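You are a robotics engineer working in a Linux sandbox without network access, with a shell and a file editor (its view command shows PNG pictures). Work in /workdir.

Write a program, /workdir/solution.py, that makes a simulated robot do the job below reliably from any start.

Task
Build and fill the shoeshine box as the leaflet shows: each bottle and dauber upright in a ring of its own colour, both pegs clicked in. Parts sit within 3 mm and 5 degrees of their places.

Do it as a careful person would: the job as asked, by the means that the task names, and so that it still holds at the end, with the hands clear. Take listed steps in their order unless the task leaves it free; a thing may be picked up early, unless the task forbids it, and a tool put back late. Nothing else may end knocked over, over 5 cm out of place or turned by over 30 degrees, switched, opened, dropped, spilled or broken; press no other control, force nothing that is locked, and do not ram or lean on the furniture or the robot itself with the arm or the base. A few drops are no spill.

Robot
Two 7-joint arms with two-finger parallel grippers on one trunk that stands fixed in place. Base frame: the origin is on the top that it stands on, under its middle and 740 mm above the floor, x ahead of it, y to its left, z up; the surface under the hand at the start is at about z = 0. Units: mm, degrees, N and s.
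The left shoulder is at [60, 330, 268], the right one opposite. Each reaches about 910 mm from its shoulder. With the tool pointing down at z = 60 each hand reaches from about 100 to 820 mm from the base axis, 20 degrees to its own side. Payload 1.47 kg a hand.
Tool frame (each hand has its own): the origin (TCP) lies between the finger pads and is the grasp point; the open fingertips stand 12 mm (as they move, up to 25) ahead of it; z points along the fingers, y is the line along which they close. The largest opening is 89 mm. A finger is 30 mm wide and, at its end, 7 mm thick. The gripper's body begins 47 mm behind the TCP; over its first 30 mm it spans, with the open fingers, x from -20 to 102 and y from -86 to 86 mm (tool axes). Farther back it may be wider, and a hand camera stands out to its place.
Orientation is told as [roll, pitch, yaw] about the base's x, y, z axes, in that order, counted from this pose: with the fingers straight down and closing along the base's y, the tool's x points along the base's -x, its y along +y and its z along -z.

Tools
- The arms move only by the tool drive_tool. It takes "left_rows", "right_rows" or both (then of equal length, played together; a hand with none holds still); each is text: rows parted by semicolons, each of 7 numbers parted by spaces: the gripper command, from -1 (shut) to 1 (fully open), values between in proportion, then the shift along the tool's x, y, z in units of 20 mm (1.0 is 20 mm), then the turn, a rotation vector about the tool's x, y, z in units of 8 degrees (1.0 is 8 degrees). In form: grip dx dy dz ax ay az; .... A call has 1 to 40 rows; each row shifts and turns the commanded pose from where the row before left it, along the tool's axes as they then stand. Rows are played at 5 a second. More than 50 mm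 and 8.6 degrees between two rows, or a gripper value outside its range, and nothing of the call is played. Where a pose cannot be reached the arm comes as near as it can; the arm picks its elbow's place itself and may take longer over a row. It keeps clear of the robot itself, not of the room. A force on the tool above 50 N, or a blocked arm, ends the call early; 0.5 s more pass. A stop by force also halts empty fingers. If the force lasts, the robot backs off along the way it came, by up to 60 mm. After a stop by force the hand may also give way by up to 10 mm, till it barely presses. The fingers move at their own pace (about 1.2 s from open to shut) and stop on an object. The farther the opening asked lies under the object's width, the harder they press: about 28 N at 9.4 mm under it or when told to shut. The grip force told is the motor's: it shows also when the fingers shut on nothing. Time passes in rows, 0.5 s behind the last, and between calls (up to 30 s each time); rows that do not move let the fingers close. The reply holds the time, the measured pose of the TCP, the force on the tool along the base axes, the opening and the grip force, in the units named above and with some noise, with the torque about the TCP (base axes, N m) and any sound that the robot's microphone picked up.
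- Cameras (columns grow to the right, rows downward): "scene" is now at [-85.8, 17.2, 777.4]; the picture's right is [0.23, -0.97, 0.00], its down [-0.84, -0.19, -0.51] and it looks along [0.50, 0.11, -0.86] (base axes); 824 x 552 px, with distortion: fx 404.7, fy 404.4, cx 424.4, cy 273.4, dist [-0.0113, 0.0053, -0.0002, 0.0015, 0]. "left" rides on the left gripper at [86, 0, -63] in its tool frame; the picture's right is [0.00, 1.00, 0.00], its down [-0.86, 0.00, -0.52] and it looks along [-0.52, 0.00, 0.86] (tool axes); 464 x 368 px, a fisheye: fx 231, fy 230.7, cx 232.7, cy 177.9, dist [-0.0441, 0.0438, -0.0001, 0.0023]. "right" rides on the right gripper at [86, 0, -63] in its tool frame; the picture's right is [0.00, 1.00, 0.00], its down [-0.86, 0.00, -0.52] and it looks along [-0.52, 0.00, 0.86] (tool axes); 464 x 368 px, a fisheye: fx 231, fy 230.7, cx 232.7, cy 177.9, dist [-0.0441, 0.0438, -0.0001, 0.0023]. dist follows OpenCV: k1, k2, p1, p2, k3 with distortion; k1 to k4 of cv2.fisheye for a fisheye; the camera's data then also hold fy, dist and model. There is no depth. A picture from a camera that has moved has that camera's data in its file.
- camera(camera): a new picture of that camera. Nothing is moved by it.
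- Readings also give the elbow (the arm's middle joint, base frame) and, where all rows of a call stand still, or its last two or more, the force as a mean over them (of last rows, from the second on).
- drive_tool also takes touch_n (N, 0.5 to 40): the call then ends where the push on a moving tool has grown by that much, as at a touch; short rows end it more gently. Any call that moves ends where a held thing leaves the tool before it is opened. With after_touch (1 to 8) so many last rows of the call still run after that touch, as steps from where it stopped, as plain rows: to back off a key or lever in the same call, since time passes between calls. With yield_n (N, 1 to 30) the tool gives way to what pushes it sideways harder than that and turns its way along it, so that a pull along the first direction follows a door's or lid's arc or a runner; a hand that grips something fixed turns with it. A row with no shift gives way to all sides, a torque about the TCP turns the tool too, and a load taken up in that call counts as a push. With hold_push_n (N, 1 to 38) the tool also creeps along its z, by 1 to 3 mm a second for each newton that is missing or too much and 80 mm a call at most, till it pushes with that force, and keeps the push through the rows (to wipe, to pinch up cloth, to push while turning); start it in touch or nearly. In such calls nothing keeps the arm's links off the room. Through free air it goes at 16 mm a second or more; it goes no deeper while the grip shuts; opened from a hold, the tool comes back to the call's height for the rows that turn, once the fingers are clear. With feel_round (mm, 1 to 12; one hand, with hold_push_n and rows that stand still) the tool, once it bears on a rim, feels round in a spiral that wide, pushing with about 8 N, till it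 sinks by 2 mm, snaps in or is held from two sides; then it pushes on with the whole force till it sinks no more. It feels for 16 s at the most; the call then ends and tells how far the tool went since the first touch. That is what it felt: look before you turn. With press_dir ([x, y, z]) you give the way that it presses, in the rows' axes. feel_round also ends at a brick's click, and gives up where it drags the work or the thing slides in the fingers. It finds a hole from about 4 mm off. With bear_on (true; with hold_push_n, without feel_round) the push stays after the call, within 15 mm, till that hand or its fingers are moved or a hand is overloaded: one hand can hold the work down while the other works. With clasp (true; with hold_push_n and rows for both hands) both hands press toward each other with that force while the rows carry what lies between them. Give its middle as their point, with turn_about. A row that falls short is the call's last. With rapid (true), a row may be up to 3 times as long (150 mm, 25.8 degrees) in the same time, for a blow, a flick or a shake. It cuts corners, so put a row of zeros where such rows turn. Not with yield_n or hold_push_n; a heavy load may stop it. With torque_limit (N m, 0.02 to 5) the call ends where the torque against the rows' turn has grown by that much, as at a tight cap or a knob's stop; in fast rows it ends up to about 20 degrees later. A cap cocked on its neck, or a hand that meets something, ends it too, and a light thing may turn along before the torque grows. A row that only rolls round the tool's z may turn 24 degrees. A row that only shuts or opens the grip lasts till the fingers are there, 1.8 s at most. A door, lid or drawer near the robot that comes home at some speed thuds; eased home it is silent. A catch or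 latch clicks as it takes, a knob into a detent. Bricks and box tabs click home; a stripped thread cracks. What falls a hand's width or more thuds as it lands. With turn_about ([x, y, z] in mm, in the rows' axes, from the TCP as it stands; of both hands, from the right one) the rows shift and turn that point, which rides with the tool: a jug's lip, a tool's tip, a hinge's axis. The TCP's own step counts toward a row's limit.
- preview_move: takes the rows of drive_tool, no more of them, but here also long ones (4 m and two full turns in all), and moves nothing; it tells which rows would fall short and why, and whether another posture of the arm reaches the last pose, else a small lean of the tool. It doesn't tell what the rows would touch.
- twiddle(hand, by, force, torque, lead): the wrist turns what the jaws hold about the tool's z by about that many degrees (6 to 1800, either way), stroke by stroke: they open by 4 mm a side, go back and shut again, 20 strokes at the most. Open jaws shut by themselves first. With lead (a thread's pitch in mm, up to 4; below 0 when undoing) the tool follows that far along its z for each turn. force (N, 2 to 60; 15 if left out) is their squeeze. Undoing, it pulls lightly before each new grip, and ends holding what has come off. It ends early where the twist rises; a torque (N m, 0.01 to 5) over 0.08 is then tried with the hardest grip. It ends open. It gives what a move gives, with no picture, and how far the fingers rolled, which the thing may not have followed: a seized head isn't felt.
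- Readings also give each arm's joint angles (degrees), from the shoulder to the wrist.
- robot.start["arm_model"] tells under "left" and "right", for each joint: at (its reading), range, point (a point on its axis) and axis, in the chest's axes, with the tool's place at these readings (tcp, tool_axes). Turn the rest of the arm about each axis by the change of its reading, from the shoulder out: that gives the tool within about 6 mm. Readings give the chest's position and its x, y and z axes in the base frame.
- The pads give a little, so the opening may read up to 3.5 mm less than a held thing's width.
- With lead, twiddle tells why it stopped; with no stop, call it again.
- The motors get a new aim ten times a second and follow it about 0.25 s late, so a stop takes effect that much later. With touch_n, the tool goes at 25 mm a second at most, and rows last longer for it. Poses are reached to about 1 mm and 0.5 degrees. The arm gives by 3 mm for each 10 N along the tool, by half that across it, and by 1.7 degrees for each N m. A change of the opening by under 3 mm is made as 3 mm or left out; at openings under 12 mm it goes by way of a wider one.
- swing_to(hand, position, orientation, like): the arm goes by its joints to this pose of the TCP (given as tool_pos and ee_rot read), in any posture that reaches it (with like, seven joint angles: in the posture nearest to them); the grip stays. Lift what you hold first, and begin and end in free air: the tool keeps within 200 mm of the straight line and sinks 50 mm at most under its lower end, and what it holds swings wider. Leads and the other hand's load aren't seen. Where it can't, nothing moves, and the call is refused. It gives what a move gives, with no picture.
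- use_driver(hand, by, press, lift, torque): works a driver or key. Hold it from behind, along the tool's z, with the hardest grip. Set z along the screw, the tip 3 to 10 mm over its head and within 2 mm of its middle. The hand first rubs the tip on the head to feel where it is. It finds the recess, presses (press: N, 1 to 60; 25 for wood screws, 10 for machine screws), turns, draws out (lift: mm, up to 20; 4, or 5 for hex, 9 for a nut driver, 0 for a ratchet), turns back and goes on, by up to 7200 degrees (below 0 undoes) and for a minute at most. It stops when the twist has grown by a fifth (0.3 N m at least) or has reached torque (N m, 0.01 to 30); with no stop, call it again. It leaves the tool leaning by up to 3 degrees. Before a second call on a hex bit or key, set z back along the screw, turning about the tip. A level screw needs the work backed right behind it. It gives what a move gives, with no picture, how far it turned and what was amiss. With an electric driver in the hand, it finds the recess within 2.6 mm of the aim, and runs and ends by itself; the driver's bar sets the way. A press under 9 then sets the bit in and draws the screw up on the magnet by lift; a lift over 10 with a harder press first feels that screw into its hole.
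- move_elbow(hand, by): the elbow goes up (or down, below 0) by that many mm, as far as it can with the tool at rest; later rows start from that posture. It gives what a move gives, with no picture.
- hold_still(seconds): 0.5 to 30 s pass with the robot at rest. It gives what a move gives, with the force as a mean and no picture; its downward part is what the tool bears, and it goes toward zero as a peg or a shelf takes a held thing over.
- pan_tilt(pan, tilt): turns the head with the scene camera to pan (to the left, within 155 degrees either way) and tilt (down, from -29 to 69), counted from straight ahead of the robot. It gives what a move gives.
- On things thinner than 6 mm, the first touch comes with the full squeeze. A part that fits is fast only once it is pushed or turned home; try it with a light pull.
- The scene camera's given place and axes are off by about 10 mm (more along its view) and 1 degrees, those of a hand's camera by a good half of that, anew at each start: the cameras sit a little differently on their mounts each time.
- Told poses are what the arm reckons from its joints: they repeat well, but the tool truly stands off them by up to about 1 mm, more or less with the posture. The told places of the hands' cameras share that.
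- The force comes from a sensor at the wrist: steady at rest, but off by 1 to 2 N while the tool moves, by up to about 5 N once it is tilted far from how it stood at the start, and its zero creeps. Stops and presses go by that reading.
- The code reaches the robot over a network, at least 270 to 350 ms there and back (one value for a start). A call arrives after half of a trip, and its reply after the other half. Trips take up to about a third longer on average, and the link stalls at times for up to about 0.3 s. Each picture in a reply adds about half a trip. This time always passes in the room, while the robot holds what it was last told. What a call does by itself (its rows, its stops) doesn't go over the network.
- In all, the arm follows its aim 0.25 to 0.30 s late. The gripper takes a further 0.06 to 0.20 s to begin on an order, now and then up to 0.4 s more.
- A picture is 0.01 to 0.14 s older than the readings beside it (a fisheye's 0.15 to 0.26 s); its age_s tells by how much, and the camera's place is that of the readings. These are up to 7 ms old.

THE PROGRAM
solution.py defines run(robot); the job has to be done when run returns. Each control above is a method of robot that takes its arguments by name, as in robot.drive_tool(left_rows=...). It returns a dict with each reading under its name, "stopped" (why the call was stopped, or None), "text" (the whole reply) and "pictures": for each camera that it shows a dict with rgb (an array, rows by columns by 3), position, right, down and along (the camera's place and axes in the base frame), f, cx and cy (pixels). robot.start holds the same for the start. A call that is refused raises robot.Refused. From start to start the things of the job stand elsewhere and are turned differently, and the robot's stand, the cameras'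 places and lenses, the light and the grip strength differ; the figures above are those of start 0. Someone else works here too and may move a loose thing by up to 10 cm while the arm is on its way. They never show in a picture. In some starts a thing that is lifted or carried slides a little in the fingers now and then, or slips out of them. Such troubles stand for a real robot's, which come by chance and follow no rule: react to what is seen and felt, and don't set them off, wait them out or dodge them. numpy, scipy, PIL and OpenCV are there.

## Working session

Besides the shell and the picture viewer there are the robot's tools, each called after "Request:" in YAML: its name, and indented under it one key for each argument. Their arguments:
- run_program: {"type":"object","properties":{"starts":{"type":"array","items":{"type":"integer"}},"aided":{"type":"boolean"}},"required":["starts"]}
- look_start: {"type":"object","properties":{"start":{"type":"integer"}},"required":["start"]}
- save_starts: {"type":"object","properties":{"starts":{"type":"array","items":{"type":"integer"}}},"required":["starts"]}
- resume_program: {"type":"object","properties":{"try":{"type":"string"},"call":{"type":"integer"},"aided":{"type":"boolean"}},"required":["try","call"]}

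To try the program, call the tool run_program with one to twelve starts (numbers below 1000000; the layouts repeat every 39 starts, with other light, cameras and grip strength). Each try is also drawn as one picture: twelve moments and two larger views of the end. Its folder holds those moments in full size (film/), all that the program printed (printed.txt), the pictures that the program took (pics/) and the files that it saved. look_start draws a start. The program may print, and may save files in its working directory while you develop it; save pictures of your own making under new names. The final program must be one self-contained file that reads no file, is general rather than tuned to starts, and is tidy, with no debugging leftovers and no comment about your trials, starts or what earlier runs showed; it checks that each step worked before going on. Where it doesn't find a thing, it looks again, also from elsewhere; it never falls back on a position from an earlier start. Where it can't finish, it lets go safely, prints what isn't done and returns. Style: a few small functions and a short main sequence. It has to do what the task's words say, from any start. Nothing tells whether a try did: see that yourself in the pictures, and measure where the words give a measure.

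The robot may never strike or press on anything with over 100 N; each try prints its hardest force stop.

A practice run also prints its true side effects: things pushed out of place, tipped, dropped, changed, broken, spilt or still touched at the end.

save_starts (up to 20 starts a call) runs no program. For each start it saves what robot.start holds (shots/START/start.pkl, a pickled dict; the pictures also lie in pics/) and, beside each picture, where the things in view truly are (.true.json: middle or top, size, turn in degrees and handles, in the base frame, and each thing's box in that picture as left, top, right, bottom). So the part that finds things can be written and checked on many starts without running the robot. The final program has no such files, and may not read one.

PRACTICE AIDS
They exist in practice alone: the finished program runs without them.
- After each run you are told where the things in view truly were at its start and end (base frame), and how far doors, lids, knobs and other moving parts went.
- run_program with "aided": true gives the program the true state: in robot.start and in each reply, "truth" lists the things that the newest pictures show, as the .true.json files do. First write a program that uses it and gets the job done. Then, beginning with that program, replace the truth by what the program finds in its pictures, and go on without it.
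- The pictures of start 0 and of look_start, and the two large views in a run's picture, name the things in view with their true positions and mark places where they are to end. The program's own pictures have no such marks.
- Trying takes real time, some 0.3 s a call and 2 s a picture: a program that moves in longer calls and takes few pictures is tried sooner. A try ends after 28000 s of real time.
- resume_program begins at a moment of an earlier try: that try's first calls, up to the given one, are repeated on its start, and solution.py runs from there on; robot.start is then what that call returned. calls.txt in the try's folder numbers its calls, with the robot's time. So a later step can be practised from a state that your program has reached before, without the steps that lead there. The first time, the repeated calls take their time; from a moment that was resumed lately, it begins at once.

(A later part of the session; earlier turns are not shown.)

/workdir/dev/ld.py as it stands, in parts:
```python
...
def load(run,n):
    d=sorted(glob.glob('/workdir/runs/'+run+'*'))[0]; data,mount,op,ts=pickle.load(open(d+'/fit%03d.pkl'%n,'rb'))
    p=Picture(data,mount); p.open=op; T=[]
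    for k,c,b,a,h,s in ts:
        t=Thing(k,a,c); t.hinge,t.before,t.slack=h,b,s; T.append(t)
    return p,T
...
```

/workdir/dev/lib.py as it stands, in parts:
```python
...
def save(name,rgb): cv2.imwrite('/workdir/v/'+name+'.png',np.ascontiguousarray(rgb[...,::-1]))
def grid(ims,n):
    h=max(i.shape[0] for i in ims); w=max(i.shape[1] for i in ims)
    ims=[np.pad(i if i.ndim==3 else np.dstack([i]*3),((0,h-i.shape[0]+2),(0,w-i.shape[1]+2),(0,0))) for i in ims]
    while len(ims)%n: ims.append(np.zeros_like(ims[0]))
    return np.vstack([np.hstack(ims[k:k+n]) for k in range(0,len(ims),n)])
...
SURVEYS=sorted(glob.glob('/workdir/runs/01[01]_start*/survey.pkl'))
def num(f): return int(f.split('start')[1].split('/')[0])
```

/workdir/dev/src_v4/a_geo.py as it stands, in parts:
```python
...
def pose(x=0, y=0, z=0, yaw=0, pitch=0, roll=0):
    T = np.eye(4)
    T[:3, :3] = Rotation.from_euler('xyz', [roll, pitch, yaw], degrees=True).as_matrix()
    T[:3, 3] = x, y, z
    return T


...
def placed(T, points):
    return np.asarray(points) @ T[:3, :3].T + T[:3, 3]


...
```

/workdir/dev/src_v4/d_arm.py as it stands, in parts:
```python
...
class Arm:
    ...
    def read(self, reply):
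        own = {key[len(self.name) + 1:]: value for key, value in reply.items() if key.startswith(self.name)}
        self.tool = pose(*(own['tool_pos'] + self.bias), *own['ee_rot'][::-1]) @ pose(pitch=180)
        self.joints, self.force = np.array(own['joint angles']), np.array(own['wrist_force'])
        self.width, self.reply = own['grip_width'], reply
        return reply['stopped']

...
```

View /workdir/v/a.png

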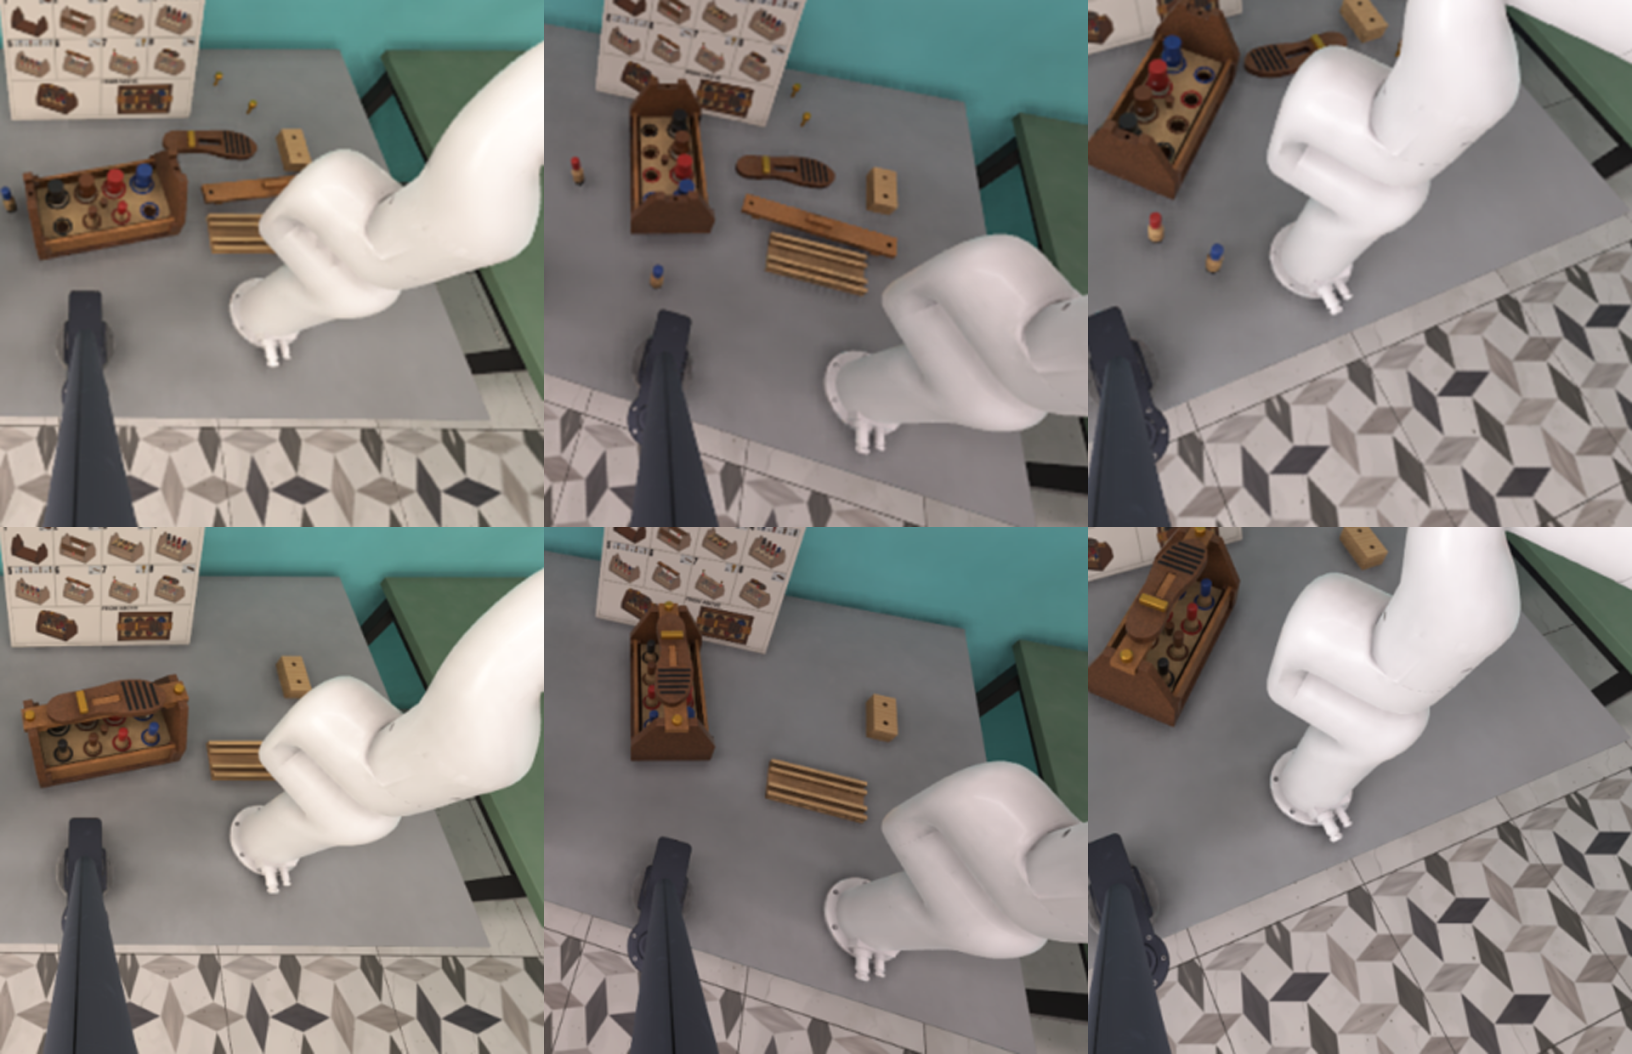

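```bash
cd /workdir && for d in runs/033*; do echo "$d: $(grep -A1 -E "touch_n': (32|40)" $d/log.txt | grep -v '^--' | sed -E "s/.*touch_n': ([0-9]+).* F (\[[^]]*\]).*w [0-9.]* (\{[^}]*\})?.*/t\1 \2\3/; s/.*lower/:/; s/'heard': //" | tr '\n' ' ')"; done; echo; for d in runs/033*; do echo "$d: $(grep -A1 -E "touch_n': (10|20|30)" $d/log.txt | grep -v '^--' | sed -E "s/.*touch_n': ([0-9]+).* F (\[[^]]*\]).*w [0-9.]* (\{[^}]*\})?.*/t\1 \2\3/; s/.*lower/:/; s/'heard': //" | tr '\n' ' ')"; done; grep -h -E "take (left|right) peg" runs/033*/log.txt | awk '{print $(NF-1)}' | sort | uniq -c; cat dev/f7.py; cat dev/f5.py; ls dev
```

```text
runs/033_start39: t32 [-0.5 0.0 0.8] : 29.2 t32 [-1.1 -0.8 1.4] : 29.7 
runs/033_start41: t32 [0.0 -0.2 1.2] : 29.2 t32 [-0.4 0.7 1.0] : 30.0 
runs/033_start50: t32 [-0.8 -0.1 0.9] : 29.0 t32 [-0.2 0.2 0.1] : 30.4 
runs/033_start54: 
runs/033_start59: t32 [-0.8 0.4 1.0] : 29.5 t32 [-0.2 0.4 1.1] : 29.9 
runs/033_start60: t32 [-0.5 0.4 0.1] : 30.5 t32 [-0.7 0.0 0.9] : 30.3 
runs/033_start61: t32 [0.5 0.1 0.8] : 29.5 t32 [-0.1 -0.1 1.3] : 29.2 
runs/033_start66: 
runs/033_start71: t32 [0.5 0.9 -0.5] : 30.1 t32 [0.0 0.5 2.1] : 39.9 t40 [0.1 0.5 0.0] : 37.2 t40 [2.9 4.8 21.8] : 17.0 
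runs/033_start73: t32 [0.5 -0.2 0.8] : 29.6 t32 [1.1 0.0 1.5] : 30.0 

runs/033_start39: t10 [0.1 -0.1 0.6] : 29.9 t10 [-0.1 -0.3 0.6] : 31.3 
runs/033_start41: t10 [0.1 0.2 0.7] : 29.2 t10 [0.2 0.0 1.5] : 32.0 
runs/033_start50: t10 [-1.0 0.0 1.0] : 31.9 t10 [-1.0 0.2 1.1] : 31.8 
runs/033_start54: t10 [-0.7 -0.2 1.2] : 30.4 t10 [-0.6 -0.7 1.7] : 30.1 
runs/033_start59: t10 [-0.3 0.1 1.2] : 30.4 t10 [0.2 0.3 1.0] : 29.3 
runs/033_start60: t10 [0.2 -0.6 1.4] : 32.0 t10 [0.3 0.6 0.9] : 28.7 
runs/033_start61: t10 [-0.2 0.3 1.2] : 30.4 t10 [-0.2 -0.1 1.2] : 29.9 
runs/033_start66: t10 [0.4 -0.1 0.0] : 30.8 
runs/033_start71: t10 [-0.1 0.0 0.6] : 29.9 t10 [-0.3 0.3 0.7] : 29.8 
runs/033_start73: t10 [0.0 -0.3 1.5] : 30.0 t10 [0.0 -0.3 1.0] : 29.5 
     11 lean-0
      1 lean-24
      1 lean-9
      2 lean0
      2 lean15
exec(open('/workdir/dev/lib.py').read())
from multiprocessing import Pool
def loads(f):
    pics,(k,c,T),known,hunches,a,truth=pickle.load(open(f,'rb'))
    return Thing(k,T,c),[Picture(d,m).frame(89).balance() for d,m in pics],[Thing(k,T,c) for k,c,T in known],hunches,a,truth
def pen(t,known):
    X=placed(t.pose,t.shape.lines[:,:3]); return max([0]+[-o.shape.depth(placed(inv(o.pose),X)).max(2).min() for o in known])
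def one(f):
    global fit,cover
    thing,P,known,hunches,a,truth=loads(f); R=[]; cv=cover; ft=fit
    def fit(*a,**k): r=ft(*a,**k); R.append([r[0]]); return r
    def cover(t,*p): r=cv(t,*p); R[-1]+=[r,pen(t,known),-placed(t.pose,t.shape.lines[:,:3])[:,2].min(),*t.middle()]; return r
    search(thing,P,known,hunches,*(a or [TABLE])); cover=cv; fit=ft; R=np.array(R); R=R[np.argsort(norm(R[:,4:]-thing.middle(),axis=1))]
    other=[r for r in R if norm(r[4:]-R[0,4:])>25][:1]
    tr=[o['centre'] for o in truth or [] if KIND.get(o['name'])==thing.kind]
    return '%s n%d %s d%.0f | %s'%(f[14:].replace('search','').replace('_start','s')[:-4],len(P),R[0].round(2),min([norm(R[0,4:]-c) for c in tr]+[999]),other and other[0].round(1))
if __name__=='__main__':
    fs=[f for a in sys.argv[1:] for f in sorted(glob.glob('/workdir/runs/'+a))]
    for r in Pool(2).imap(one,fs): print(' '.join(r.split()))
exec(open('/workdir/dev/lib.py').read())
def load_search(f):
    P,(k,c,T),known,hunches,a,truth=pickle.load(open(glob.glob('/workdir/runs/'+f)[0],'rb'))
    return [Picture(d,m).frame(89).balance() for d,m in P],Thing(k,T,c),[Thing(k,T,c) for k,c,T in known],hunches,a,truth
def crop(p,t,K,n=50,s=4):
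    im=overlay(p,[t],K,s)[::-1,::-1]; u=(p.project(t.middle())+.5)*s
    return cv2.getRectSubPix(np.ascontiguousarray(im),(2*n*s,2*n*s),tuple(u))
if __name__=='__main__':
    ims=[]
    for f in sys.argv[1:]:
        P,t,K,h,a,tr=load_search(f); print(len(P),[(p.pose[:3,3]-t.middle()).round() for p in P])
        ims+=[crop(p,t,K) for p in P[:3]]
    save('a',grid(ims,3))
base.py
cams8.pkl
d8.py
ef.py
f1.py
f2.py
f3.py
f4.py
f5.py
f6.py
f7.py
g.py
h1.py
h2.py
k1.py
k2.py
l.sh
lay.py
ld.py
lib.py
m1.py
m2.py
m3.py
m4.py
m5.py
models.py
mounts.pkl
mv.py
o1.py
o2.py
p1.py
r1.py
run.py
s.sh
s1.py
s2.py
s3.py
s4.py
s5.py
s6.py
s7.py
src_old
src_v2
src_v3
src_v4
sub.py
survey0.py
t.py
```

```bash
cd /workdir && cat dev/s7.py | head -40; python3 - <<'E'
exec(open('/workdir/dev/lib.py').read())
print(len(SURVEYS),sorted({num(f)%39 for f in SURVEYS}))
E
ls runs/033_start60/pics | head -30; cat runs/033_start60/pics/*_left.json | head -c 900
```

```text
exec(open('/workdir/dev/lib.py').read())
M=pickle.load(open('/workdir/dev/mounts.pkl','rb'))
ims=[]
def ortho(p,o,u,v,w,h,s):
    a,b=np.meshgrid((np.arange(int(w*s))+.5)/s-w/2,(np.arange(int(h*s))+.5)/s-h/2)
    return sample(p.rgb,p.project(np.array(o)+a[...,None]*np.array(u)+b[...,None]*np.array(v)),cv2.INTER_CUBIC).copy()
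def tri(obs):
    A=np.zeros((3,3)); b=np.zeros(3)
    for p,uv in obs:
        d=p.data; K=np.array([[d['f'],0,d['cx']],[0,d['fy'],d['cy']],[0,0,1]]); n=cv2.fisheye.undistortPoints(np.array([[uv]],float),K,np.array(d['dist'],float))[0,0]
        v=p.pose[:3,:3]@np.r_[n,1]; v/=norm(v); Q=np.eye(3)-np.outer(v,v); A+=Q; b+=Q@p.pose[:3,3]
    return np.linalg.solve(A,b)
for f in SURVEYS[::2]:
    i=num(f); m,log=pickle.load(open(f,'rb')); P=[Picture(p,M[i,c]) for c,p,r,t in log if c!='scene']
    for p in P: p.leave_out(moved(p.told@inv(CAMERA),hand_balls(89))); p.balance()
    masks=[p.open for p in P]
    ims.append(np.hstack([np.dstack([layer(P,masks,'paper',z,(400,850,-600,500)),layer(P,masks,'walnut',z,(400,850,-600,500))]+[layer(P,masks,'paper',z,(400,850,-600,500))]) for z in(8,130,255)]))
save('b',grid([(255*i).astype(np.uint8) for i in ims],4))
14 [0, 2, 7, 11, 12, 14, 16, 18, 21, 22, 27, 32, 34, 36]
000_left.json
000_left.png
000_right.json
000_right.png
000_scene.json
000_scene.png
014_left.json
014_left.png
016_left.json
016_left.png
019_left.json
019_left.png
022_left.json
022_left.png
024_left.json
024_left.png
027_left.json
027_left.png
032_right.json
032_right.png
035_right.json
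035_right.png
037_right.json
037_right.png
040_right.json
040_right.png
042_right.json
042_right.png
045_right.json
045_right.png
{"position": [295.1, 87.9, 413.1], "right": [-0.0001, 1.0, -0.0003], "down": [0.8551, 0.0002, 0.5185], "along": [0.5185, -0.0002, -0.8551], "f": 231.0, "cx": 232.7, "cy": 177.9, "fy": 230.7, "dist": [-0.0441, 0.0438, -0.0001, 0.0023], "model": "fisheye", "age_s": 0.187}{"position": [380.9, 602.2, 462.5], "right": [0.6418, -0.7669, 0.0035], "down": [-0.7378, -0.6162, 0.2755], "along": [-0.2092, -0.1793, -0.9613], "f": 231.0, "cx": 232.7, "cy": 177.9, "fy": 230.7, "dist": [-0.0441, 0.0438, -0.0001, 0.0023], "model": "fisheye", "age_s": 0.209}{"position": [529.4, 300.9, 488.8], "right": [0.0025, -1.0, 0.0004], "down": [-0.9812, -0.0024, 0.1931], "along": [-0.1931, -0.0009, -0.9812], "f": 231.0, "cx": 232.7, "cy": 177.9, "fy": 230.7, "dist": [-0.0441, 0.0438, -0.0001, 0.0023], "model": "fisheye", "age_s": 0.204}{"position": [473.6, -11.9, 457.1], "right": [-0.1711, -0.9852, -0.0019], "down":
```

```bash
cd /workdir && python3 - <<'E'
exec(open('/workdir/dev/lib.py').read())
import json
ims=[]
for i in range(39):
    best=None
    for c in('left','scene','right'):
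        d=json.load(open(f'shots/{i}/pics/000_{c}.json')); 
        for t in json.load(open(f'shots/{i}/pics/000_{c}.true.json'))['things']:
            if t['name']=='hole plate' and c=='scene':
                im=cv2.imread(f'shots/{i}/pics/000_{c}.png')[...,::-1]
                T=pose(*t['centre'][:2],8,t['yaw']); a,b=np.meshgrid(np.arange(-150,150,1.5),np.arange(80,-80,-1.5))
                X=placed(T,np.dstack([a,b,0*a]))-d['position']; R=np.array([d['right'],d['down'],d['along']]); L=X@R.T
                uv=np.dstack([d['cx']+d['f']*L[...,0]/L[...,2],d['cy']+d['f']*L[...,1]/L[...,2]]).astype(np.float32)
                best=cv2.remap(im,uv,None,cv2.INTER_CUBIC)
    if best is not None: ims.append(best)
print(len(ims)); save('a',grid(ims,6))
E
```

```text
39
```

View /workdir/v/a.png

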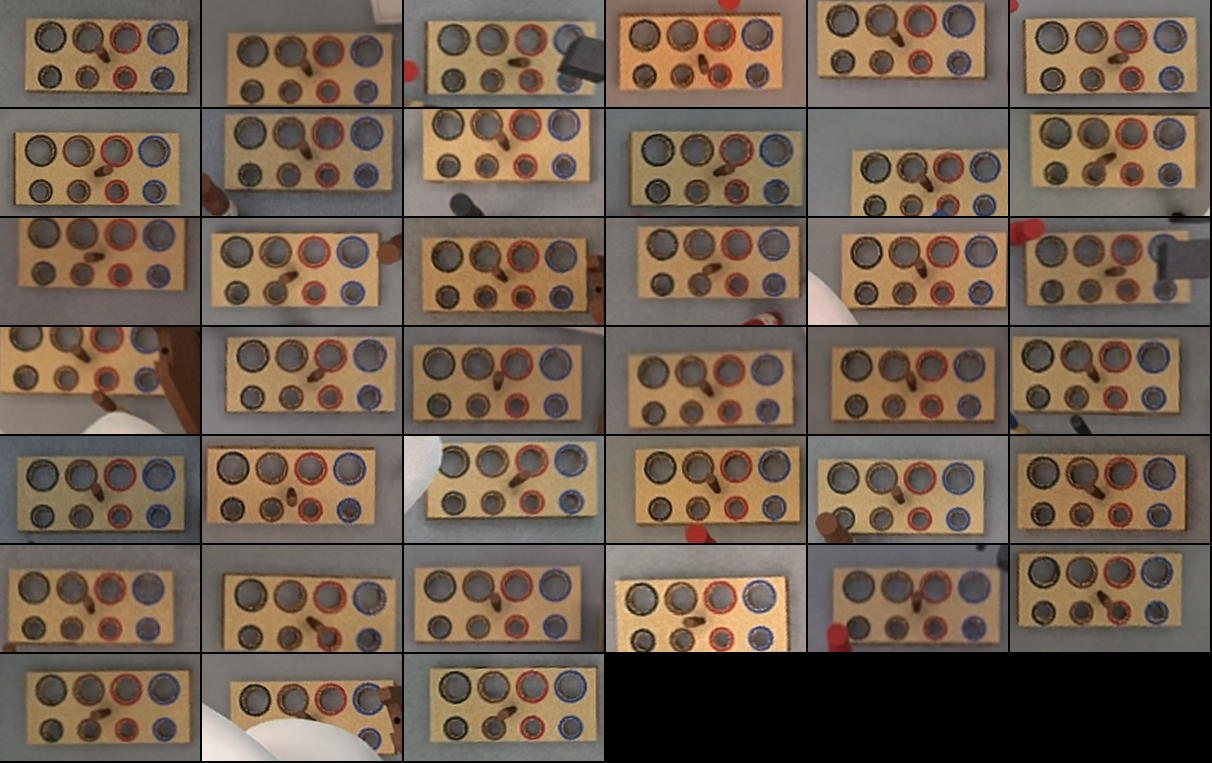

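```bash
cd /workdir && python3 dev/f5.py '033_start66/search203*' '033_start66/search099*' && python3 -c "
import cv2
im=cv2.imread('v/a.png'); cv2.imwrite('v/a.png',im[:402])" ; python3 dev/f7.py '033*/search*' '029*/search*' '02[78]*/search*' 2>&1 | cut -c1-170
```

```text
3 [array([-18.,  37., 230.]), array([119.,  -4., 202.]), array([-22., -35., 230.])]
12 [array([ 85., 938., 428.]), array([233., 640., 453.]), array([175., 328., 423.]), array([-90., 301., 422.]), array([ 39., 534., 423.]), array([-136., 1025.,  402.]), array([  91., -265.,  443.]), array([238.,  37., 469.]), array([185., 349., 437.]), array([-89., 383., 437.]), array([ 39., 135., 437.]), array([-136., -357.,  417.])]
033s50/282_bluedauber n12 [ 0.77 0.36 0. -0.44 240.75 560.72 12.21] d2 | [ 0.3 0.1 0. -0.5 250.9 550.2 44.1]
033s50/303_bluedauber n3 [ 0.53 0.32 0. -1.5 240.89 561.18 13.29] d2 | [ 0.1 0.1 0. 6.8 248.2 552.6 37.3]
033s54/183_blackbottle n12 [ 0.71 0.39 0. -0.4 291.11 145.9 43.1 ] d1 | [ 0.5 -0.1 8. 13.7 344.9 -109.9 28.6]
033s54/201_blackbottle n3 [ 0.45 0.44 0. -2.71 290.63 145.86 45.44] d2 | [ 0.1 0.1 0. -0.5 300.7 149.1 21.5]
033s54/242_blackbottle n12 [ 0.69 0.39 0. -0.75 291.28 148.08 43.47] d1 | [ 0.2 0.3 0. -39. 294.8 123. 56.8]
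033s54/260_blackbottle n12 [ 0.52 0.09 0. -16.45 -19.97 -337.15 54.1 ] d403 | [ 0.4 0. 0. -1.5 -27.8 -342. 29.7]
033s54/284_blackbottle n2 [ 0.64 0.27 0. -22.67 17.66 -322.26 56.17] d363 | [ 0.1 0. 0. -17.2 2.2 -299.5 61.3]
033s54/351_blackbottle n12 [ 0.43 0.08 0. -26.3 -317.36 -84.21 71.04] d651 | [ 0.4 0.1 0. -7.1 -343.6 -88.3 52.7]
033s54/374_blackbottle n12 [ 0.41 0.08 0. -8.16 -342.67 -87.74 53.3 ] d676 | [ 0.4 0. 0. -20.7 -318.9 -84.8 66. ]
033s54/398_blackbottle n12 [ 0.42 0.07 0. -6.82 -343.44 -88.11 52.55] d677 | [ 0.5 0. 0. -16.7 -316.8 -85.3 62.4]
033s54/406_blackbottle n12 [ 0.49 0.08 0. -22.4 -321.28 -86.01 64.55] d655 | [ 0.4 0.1 0. -29.8 -334.6 -103.9 75.8]
033s54/406_redbottle n12 [ 0.74 0.43 0. -0.73 407.22 225.45 43.63] d2 | [ 0.2 0.3 0. -19.7 410.7 250.9 42.5]
033s54/428_redbottle n3 [ 0.47 0.64 0. -2.62 406.39 224.91 45.27] d2 | [ 0.3 0.5 0. -25.9 408.5 224.4 70.5]
033s59/310_reddauber n12 [ 0.8 0.33 0. 0.1 389.72 15.48 11.7 ] d1 | [ 0.4 0.2 0. 6.9 380.5 12.8 37.1]
033s59/329_reddauber n3 [ 0.65 0.28 0. -0.61 390.18 15.15 12.38] d0 | [ 0.2 0.1 0. 7. 374.9 20.3 36.6]
033s59/404_reddauber n12 [ 0.77 0.31 0. 0.12 282.62 -48.12 11.63] d1 | [ 0.4 0.1 6. 11.1 337.7 -147.3 32.9]
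033s59/423_reddauber n3 [ 0.72 0.25 0. -1.54 282.14 -48.06 13.32] d2 | [ 0.1 0.1 0. 6.1 273. -74.8 37.9]
033s59/575_reddauber n12 [ 0.85 0.28 0. -0.14 261.16 -0.69 43.24] d1 | [ 0.3 0.1 0. 4.2 251.6 -0.5 17.3]
033s59/597_reddauber n3 [ 0.85 0.4 0. -0.91 260.46 -0.72 43.93] d2 | [ 0.2 0.2 0. -5.1 255.8 9.5 19.5]
033s60/202_brownbottle n12 [ 0.83 0.53 0. 0.6 311.58 250.58 17.25] d1 | [ 0.4 0.3 0. 22. 328.4 268.5 23.6]
033s60/221_brownbottle n3 [ 0.81 0.68 0. -0.47 311.93 250.66 18.39] d1 | [ 0.2 0.2 0. -39.4 294.4 248.2 58.1]
033s60/437_bar n12 [ 0.72 0.59 0. 1.26 293.19 -338.87 18.85] d1 | [ 0.4 0.3 0. 4.2 290.9 -342.4 48.2]
033s60/456_bar n3 [ 0.77 0.83 0. 0.04 292.92 -339.07 19.51] d1 | [ 0.2 0.1 3.7 5.7 269.5 -348.9 56.3]
033s66/079_board n12 [ 0.85 0.46 0.35 2.39 205.6 -332.6 12.29] d2 | [ 0.3 0.3 5.7 7.1 236.5 -343.1 13.5]
033s66/099_board n12 [ 0.85 0.32 1.8 -4.15 290.12 -338.77 29.34] d2 | [ 0.6 0.2 0. -27.2 265. -343.1 42.1]
033s66/119_board n3 [ 0.86 0.4 0.01 -6.33 289.86 -339.06 31.68] d1 | [ 0.6 0.4 0. -34.1 269.5 -341.2 48.7]
033s66/183_board n12 [ 0.76 0.48 0. 0.88 206.32 -332.83 13.94] d2 | [ 0.3 0.3 2.7 -16.7 237. -352.1 27. ]
033s66/203_board n3 [ 0.85 0.59 0. 0.48 204.91 -332.35 14.56] d2 | [ 0.2 -0. 0. 66.5 182. -324.9 3.2]
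033s66/237_board n12 [ 0.84 0.48 0.31 2.71 205.5 -333.03 12.55] d2 | [ 0.3 0.3 2.2 -16.7 238.5 -352.2 29.2]
033s66/257_board n3 [ 0.87 0.58 0. 0.85 204.96 -332.45 14.17] d2 | [ 0.1 0.1 0. 13.7 213. -319.4 -7.3]
033s71/137_plate n12 [ 0.9 0.48 0. 0.14 436.9 174.11 16.44] d0 | [ 0.2 0.3 0. -28. 432.5 169.3 46.9]
033s71/155_peg n12 [ 0.81 0.23 0.73 -3.9 509.27 -686.46 24.68] d1 | [ 0.3 0. 0. -33.8 486.7 -687. 54.6]
033s71/155_plate n3 [ 0.73 0.51 0. -0.67 436.24 173.4 17.2 ] d2 | [ 0.1 0.3 0. -13. 414.7 181.6 53.1]
033s71/180_peg n3 [ 0.82 0.58 0.97 -6.34 509.09 -686.13 27.12] d1 | [ 0.2 0. 0. -40.4 496.9 -682.9 53.3]
033s71/500_peg n12 [ 0.83 0.24 0.42 -3.72 509.52 -685.88 24.48] d2 | [ 0.3 0.1 0.3 7.3 508.5 -703.1 5.9]
033s71/520_peg n3 [ 0.81 0.57 1.03 -6.74 508.98 -686.16 27.53] d2 | [ 0.2 0.1 0. -33.9 492.1 -687.4 46.1]
033s73/241_blackbottle n12 [ 0.78 0.35 0. 0.05 61.94 185.28 42.86] d2 | [ 0.5 0.2 0. -27. 63. 184.6 70.6]
033s73/264_blackbottle n3 [ 0.5 0.44 0. -2.58 62.22 185.11 45.7 ] d2 | [ 0.1 0.2 0. -4.3 62.6 202.3 25.3]
029s12/178_redbottle n12 [ 0.82 0.35 0. -0.52 189.46 415. 18.44] d1 | [ 0.5 0.1 6.3 -5.1 191.3 391.5 31.6]
029s12/198_redbottle n3 [ 0.71 0.76 0. 0.29 189.51 414.87 17.96] d1 | [ 0.2 0.3 0. 13.5 183.4 394. 32.3]
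029s12/241_blackbottle n12 [ 0.82 0.28 0. -0.1 348.97 309.54 18.26] d1 | [ 0.5 -0. 3.6 24.2 376.3 131.4 21.7]
029s12/259_blackbottle n3 [ 0.71 0.32 0. 0.44 348.8 309.17 17.59] d1 | [ 0.1 0.2 0. 5.9 336.5 270.1 39.3]
029s12/259_redbottle n12 [ 0.8 0.45 0. -0.59 189.66 415.26 18.51] d1 | [ 0.4 0.2 0. -16.9 202.2 395. 36.9]
029s12/279_redbottle n3 [ 0.75 0.77 0. 0.83 189.44 414.76 17.38] d1 | [ 0.2 0.3 0. 13.4 183.1 393.4 32.6]
027s12/087_board n12 [ 0.84 0.78 0. 2.17 164.89 -57.96 3.63] d2 | [ 0.2 0.2 0. -2.6 153.9 -78.7 18.1]
027s12/110_blackdauber n12 [ 0.68 0.23 0. 0.71 100.05 36.33 11.07] d2 | [ 0.3 0.1 0. 7.4 113.7 39.2 32.6]
027s12/110_board n3 [ 0.9 0.86 0. 0.06 166.55 -59.51 4.53] d1 | [ 0.4 0.3 0. -7.6 187.1 -56. 33. ]
027s12/139_blackdauber n3 [ 0.65 0.2 0. 0.07 98.53 36.35 11.71] d2 | [ 0.2 0.2 0. 9.6 116.5 35.6 33.4]
027s3/087_board n12 [ 0.71 0.74 0. 1.03 148.67 120.63 3.64] d1 | [ 0.2 0.2 0. 10.2 124.4 124.4 -0.8]
027s3/1012_peg n12 [ 0.79 0.2 2.16 0.28 179.61 -239.7 13.78] d2 | [ 0.6 0. 5.8 -1.3 189.4 -215.9 22.9]
027s3/1032_peg n3 [ 0.81 0.41 2.98 -2.35 178.52 -239.05 15.62] d4 | [ 0.2 0.2 0. -34.5 190.5 -254. 42.9]
027s3/1066_peg n12 [ 0.8 0.2 1.74 1.34 180. -239.4 13.43] d2 | [ 0.8 0. 3.9 16.8 180.1 -215.4 4.8]
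027s3/1086_peg n3 [ 0.77 0.42 2.32 -0.76 178.3 -239.67 13.78] d3 | [ 0.3 0.2 0. -25.9 187.3 -253.6 37.3]
027s3/110_board n12 [ 0.74 0.29 1.26 -4.74 238.95 -438.69 29.76] d2 | [ 0.6 0.3 0. -25.4 263.5 -438.4 38.1]
027s3/1120_peg n12 [ 0.76 0.2 1.12 0.32 180.02 -240.25 14.19] d1 | [ 0.6 0. 3.8 17.1 181.2 -216.8 4.3]
027s3/1140_peg n3 [ 0.73 0.33 2.63 -1.08 178.08 -239.64 13.77] d3 | [ 0.3 0. 0.9 -28.1 184.6 -247.4 37.8]
027s3/1174_peg n12 [ 0.78 0.19 1.84 0.15 179.59 -240.11 14.02] d2 | [ 0.5 0. 3.7 -22.8 170.5 -224.2 31.4]
027s3/1194_peg n3 [ 0.82 0.33 2.59 -1.16 178.13 -239.69 14.16] d3 | [ 0.3 0. 0.9 -29. 182.9 -247.3 37.9]
027s3/1228_peg n12 [ 0.81 0.2 2.34 0.22 179.28 -239.54 14. ] d2 | [ 0.5 0.1 2.6 27.1 166.8 -245.8 -7.7]
027s3/1248_peg n3 [ 0.68 0.48 2.78 -0.61 177.9 -239.6 12.99] d4 | [ 0.2 0.2 0. -21.9 184.6 -244.3 36.7]
027s3/1282_peg n12 [ 0.78 0.2 2.35 -0.01 179.95 -239.48 13.89] d2 | [ 0.7 0. 3.9 16.2 180.4 -215.6 5.4]
027s3/1300_peg n3 [ 0.62 0.01 3.77 -26.18 326.7 -92.26 34.79] d209 | [ 0.4 -0. 3.5 -29.9 346.4 -74.2 51.6]
027s3/1333_peg n12 [ 0.77 0.2 1.23 0.34 179.87 -240.36 13.96] d1 | [ 0.5 0. 7.6 30.6 169.6 -220.5 -9.7]
027s3/1353_peg n3 [ 0.76 0.43 2.35 -1.2 178.37 -239.77 14.16] d3 | [ 0.2 0.2 0.6 -34.4 187.6 -245.2 42.8]
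027s3/136_bluebottle n12 [ 0.76 0.36 0. 0.18 92.07 121.07 42.74] d2 | [ 0.5 0.3 0. -26.3 92.3 120.6 69.3]
027s3/136_board n3 [ 0.85 0.37 0.49 -6.75 238.49 -439.82 31.91] d2 | [ 0.2 0.2 0. -32.5 248.2 -408.1 41.6]
027s3/1387_peg n12 [ 0.8 0.19 2.13 -0.02 179.72 -239.65 14.21] d2 | [ 0.7 0.1 5.9 23.8 175.2 -218.9 -3.2]
027s3/1405_peg n3 [ 0.93 0. 7.51 -109.06 411.01 -118.89 130.55] d263 | [ 0.3 0. 6.2 -135.4 412.4 -117.1 156.9]
027s3/1438_peg n12 [ 0.75 0.21 0.92 0.92 179.89 -240.2 13.99] d1 | [ 0.5 0.1 0.7 27.4 166.5 -245.2 -7. ]
027s3/1458_peg n3 [ 0.79 0.33 2.33 -0.82 177.99 -239.62 13.71] d3 | [ 0.4 -0. 0. -19.1 182. -245.9 39.5]
027s3/1492_peg n12 [ 0.8 0.2 0.99 0.89 180.17 -240. 14.13] d1 | [ 0.7 0. 7.1 14.2 168.3 -219.6 2.2]
027s3/1512_peg n3 [ 0.76 0.33 2.58 -2.11 178.51 -239.44 14.72] d3 | [ 0.2 0.1 1.7 -26.8 188. -243.9 39.4]
027s3/1546_peg n12 [ 0.76 0.19 1.8 0.25 179.92 -239.85 14.15] d2 | [ 0.7 0. 3.9 20.2 180.7 -216.1 1.2]
027s3/1566_peg n3 [ 0.74 0.47 2.9 -1.51 177.73 -239.58 13.47] d4 | [ 0.2 0.1 0.9 -31.3 185.1 -241.1 40. ]
027s3/1600_peg n12 [ 0.75 0.2 1.6 0.53 180.04 -239.77 14.09] d2 | [ 0.6 0. 3.5 17.2 178.1 -215. 3.6]
027s3/1620_peg n3 [ 0.76 0.42 2.56 -1.79 178.04 -239.64 14.71] d3 | [ 0.3 -0. 0. -19.3 181.7 -245.6 39.8]
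027s3/165_bluebottle n3 [ 0.58 0.61 0. 0.06 92.55 120.86 42.59] d1 | [ 0.2 0.3 0. -24.7 114.2 118.6 55.3]
027s3/324_bluebottle n12 [ 0.84 0.54 0. 0.52 173.2 130.17 17.45] d1 | [ 0.2 0.2 0. 23.1 195.7 118.5 21.4]
027s3/346_bluebottle n3 [ 0.71 0.65 0. -0.01 173.14 130.3 17.84] d1 | [ 0.1 0.2 0. -38.6 197.5 128. 58.9]
027s3/485_reddauber n12 [ 0.77 0.33 0. 0.3 273.71 57.44 11.48] d1 | [ 0.2 0.2 0. 6.4 284.5 43.7 35.9]
027s3/503_reddauber n3 [ 0.63 0.15 0. -0.51 273.88 57.14 12.26] d1 | [ 0.1 0. 0. 5.4 281.5 45. 33.2]
027s3/710_peg n12 [ 0.78 0.2 1.98 0.06 180.06 -239.71 13.76] d2 | [ 0.7 0. 4. 17.5 181.9 -216.3 3.9]
027s3/730_peg n3 [ 0.78 0.36 2.55 -2.02 178.74 -239.39 15.11] d3 | [ 0.4 0.1 0.9 29.4 166.5 -237.6 -8.7]
027s3/796_peg n12 [ 0.79 0.21 1.15 0.66 179.82 -240.14 14.36] d2 | [ 0.6 0. 6.2 13.5 168.5 -220.6 3.2]
027s3/816_peg n3 [ 0.79 0.32 2.76 -1.62 178.49 -239.41 14.14] d3 | [ 0.3 0.1 0. -17.2 183.3 -246.6 37.9]
027s3/850_peg n12 [ 0.81 0.19 2.23 0.6 179.33 -239.69 13.69] d2 | [ 0.5 0. 3.9 27.2 164.7 -232.9 -6.4]
027s3/870_peg n3 [ 0.83 0.43 2.86 -1.76 178.23 -239.44 14.62] d3 | [ 0.2 0.2 2.6 -32.8 183.1 -245.3 40.8]
027s3/904_peg n12 [ 0.79 0.2 1.78 0.83 179.85 -239.8 13.87] d2 | [ 0.5 0.1 2.3 27.2 166.4 -243.9 -7.1]
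027s3/924_peg n3 [ 0.77 0.41 3.2 -2.87 179.34 -238.75 16.37] d4 | [ 0.2 0. 3.8 -33. 193. -231.1 45.7]
027s3/958_peg n12 [ 0.77 0.19 1.83 0.09 179.84 -239.83 14.24] d2 | [ 0.5 0.1 2.2 27.8 167.2 -245.1 -7.8]
027s3/978_peg n3 [ 0.7 0.39 2.78 -1.15 178.49 -239.36 14.21] d3 | [ 0.2 0.1 0. -31.4 189.8 -248. 43.2]
```

View /workdir/v/a.png

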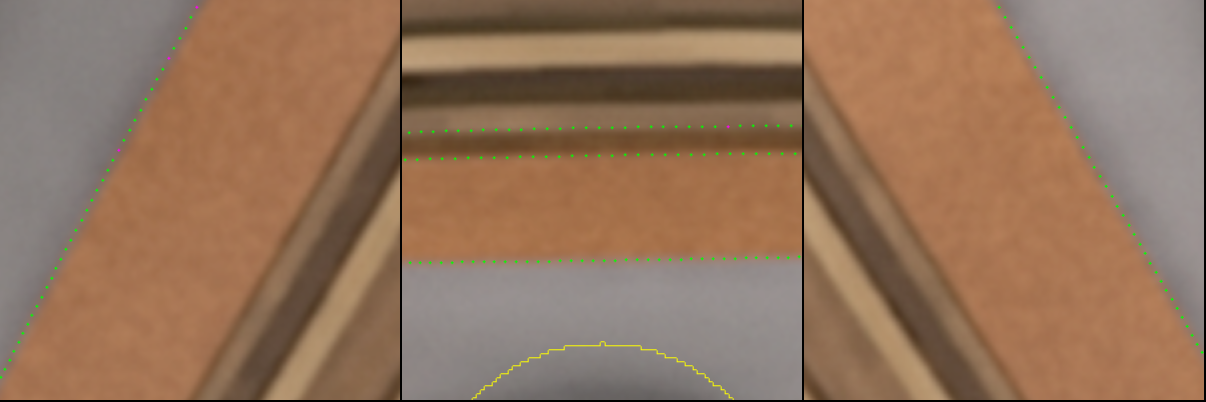

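```bash
cd /workdir && python3 - <<'E'
import json
for i in range(39):
    ts=[]
    for c in('scene','left','right'):
        for t in json.load(open(f'/workdir/shots/{i}/pics/000_{c}.true.json'))['things']:
            if not any(o['centre']==t['centre'] for o in ts): ts.append(t)
    odd=[(t['name'],t['centre'],t['foot_top_z'],t.get('tilt')) for t in ts if (t.get('tilt',0)>1 or t['foot_top_z'][0]>(6.5 if 'board' in t['name'] else 1))]
    if odd: print(i,odd)
print({t['name'] for t in ts})
E
python3 dev/f5.py '033_start71/search180*' && python3 -c "
import cv2
im=cv2.imread('v/a.png'); cv2.imwrite('v/a.png',im[:402])"
```

```text
32 [('lock peg', [509.0, -686.0, 26.0], [5.0, 47.0], 5)]
{'footrest', 'hole plate', 'top bar', 'shoeshine frame', 'cream bottle', 'lock peg', 'side board', 'cream dauber'}
3 [array([ 16., 117., 184.]), array([ 94., -73., 185.]), array([-110.,  -44.,  185.])]
```

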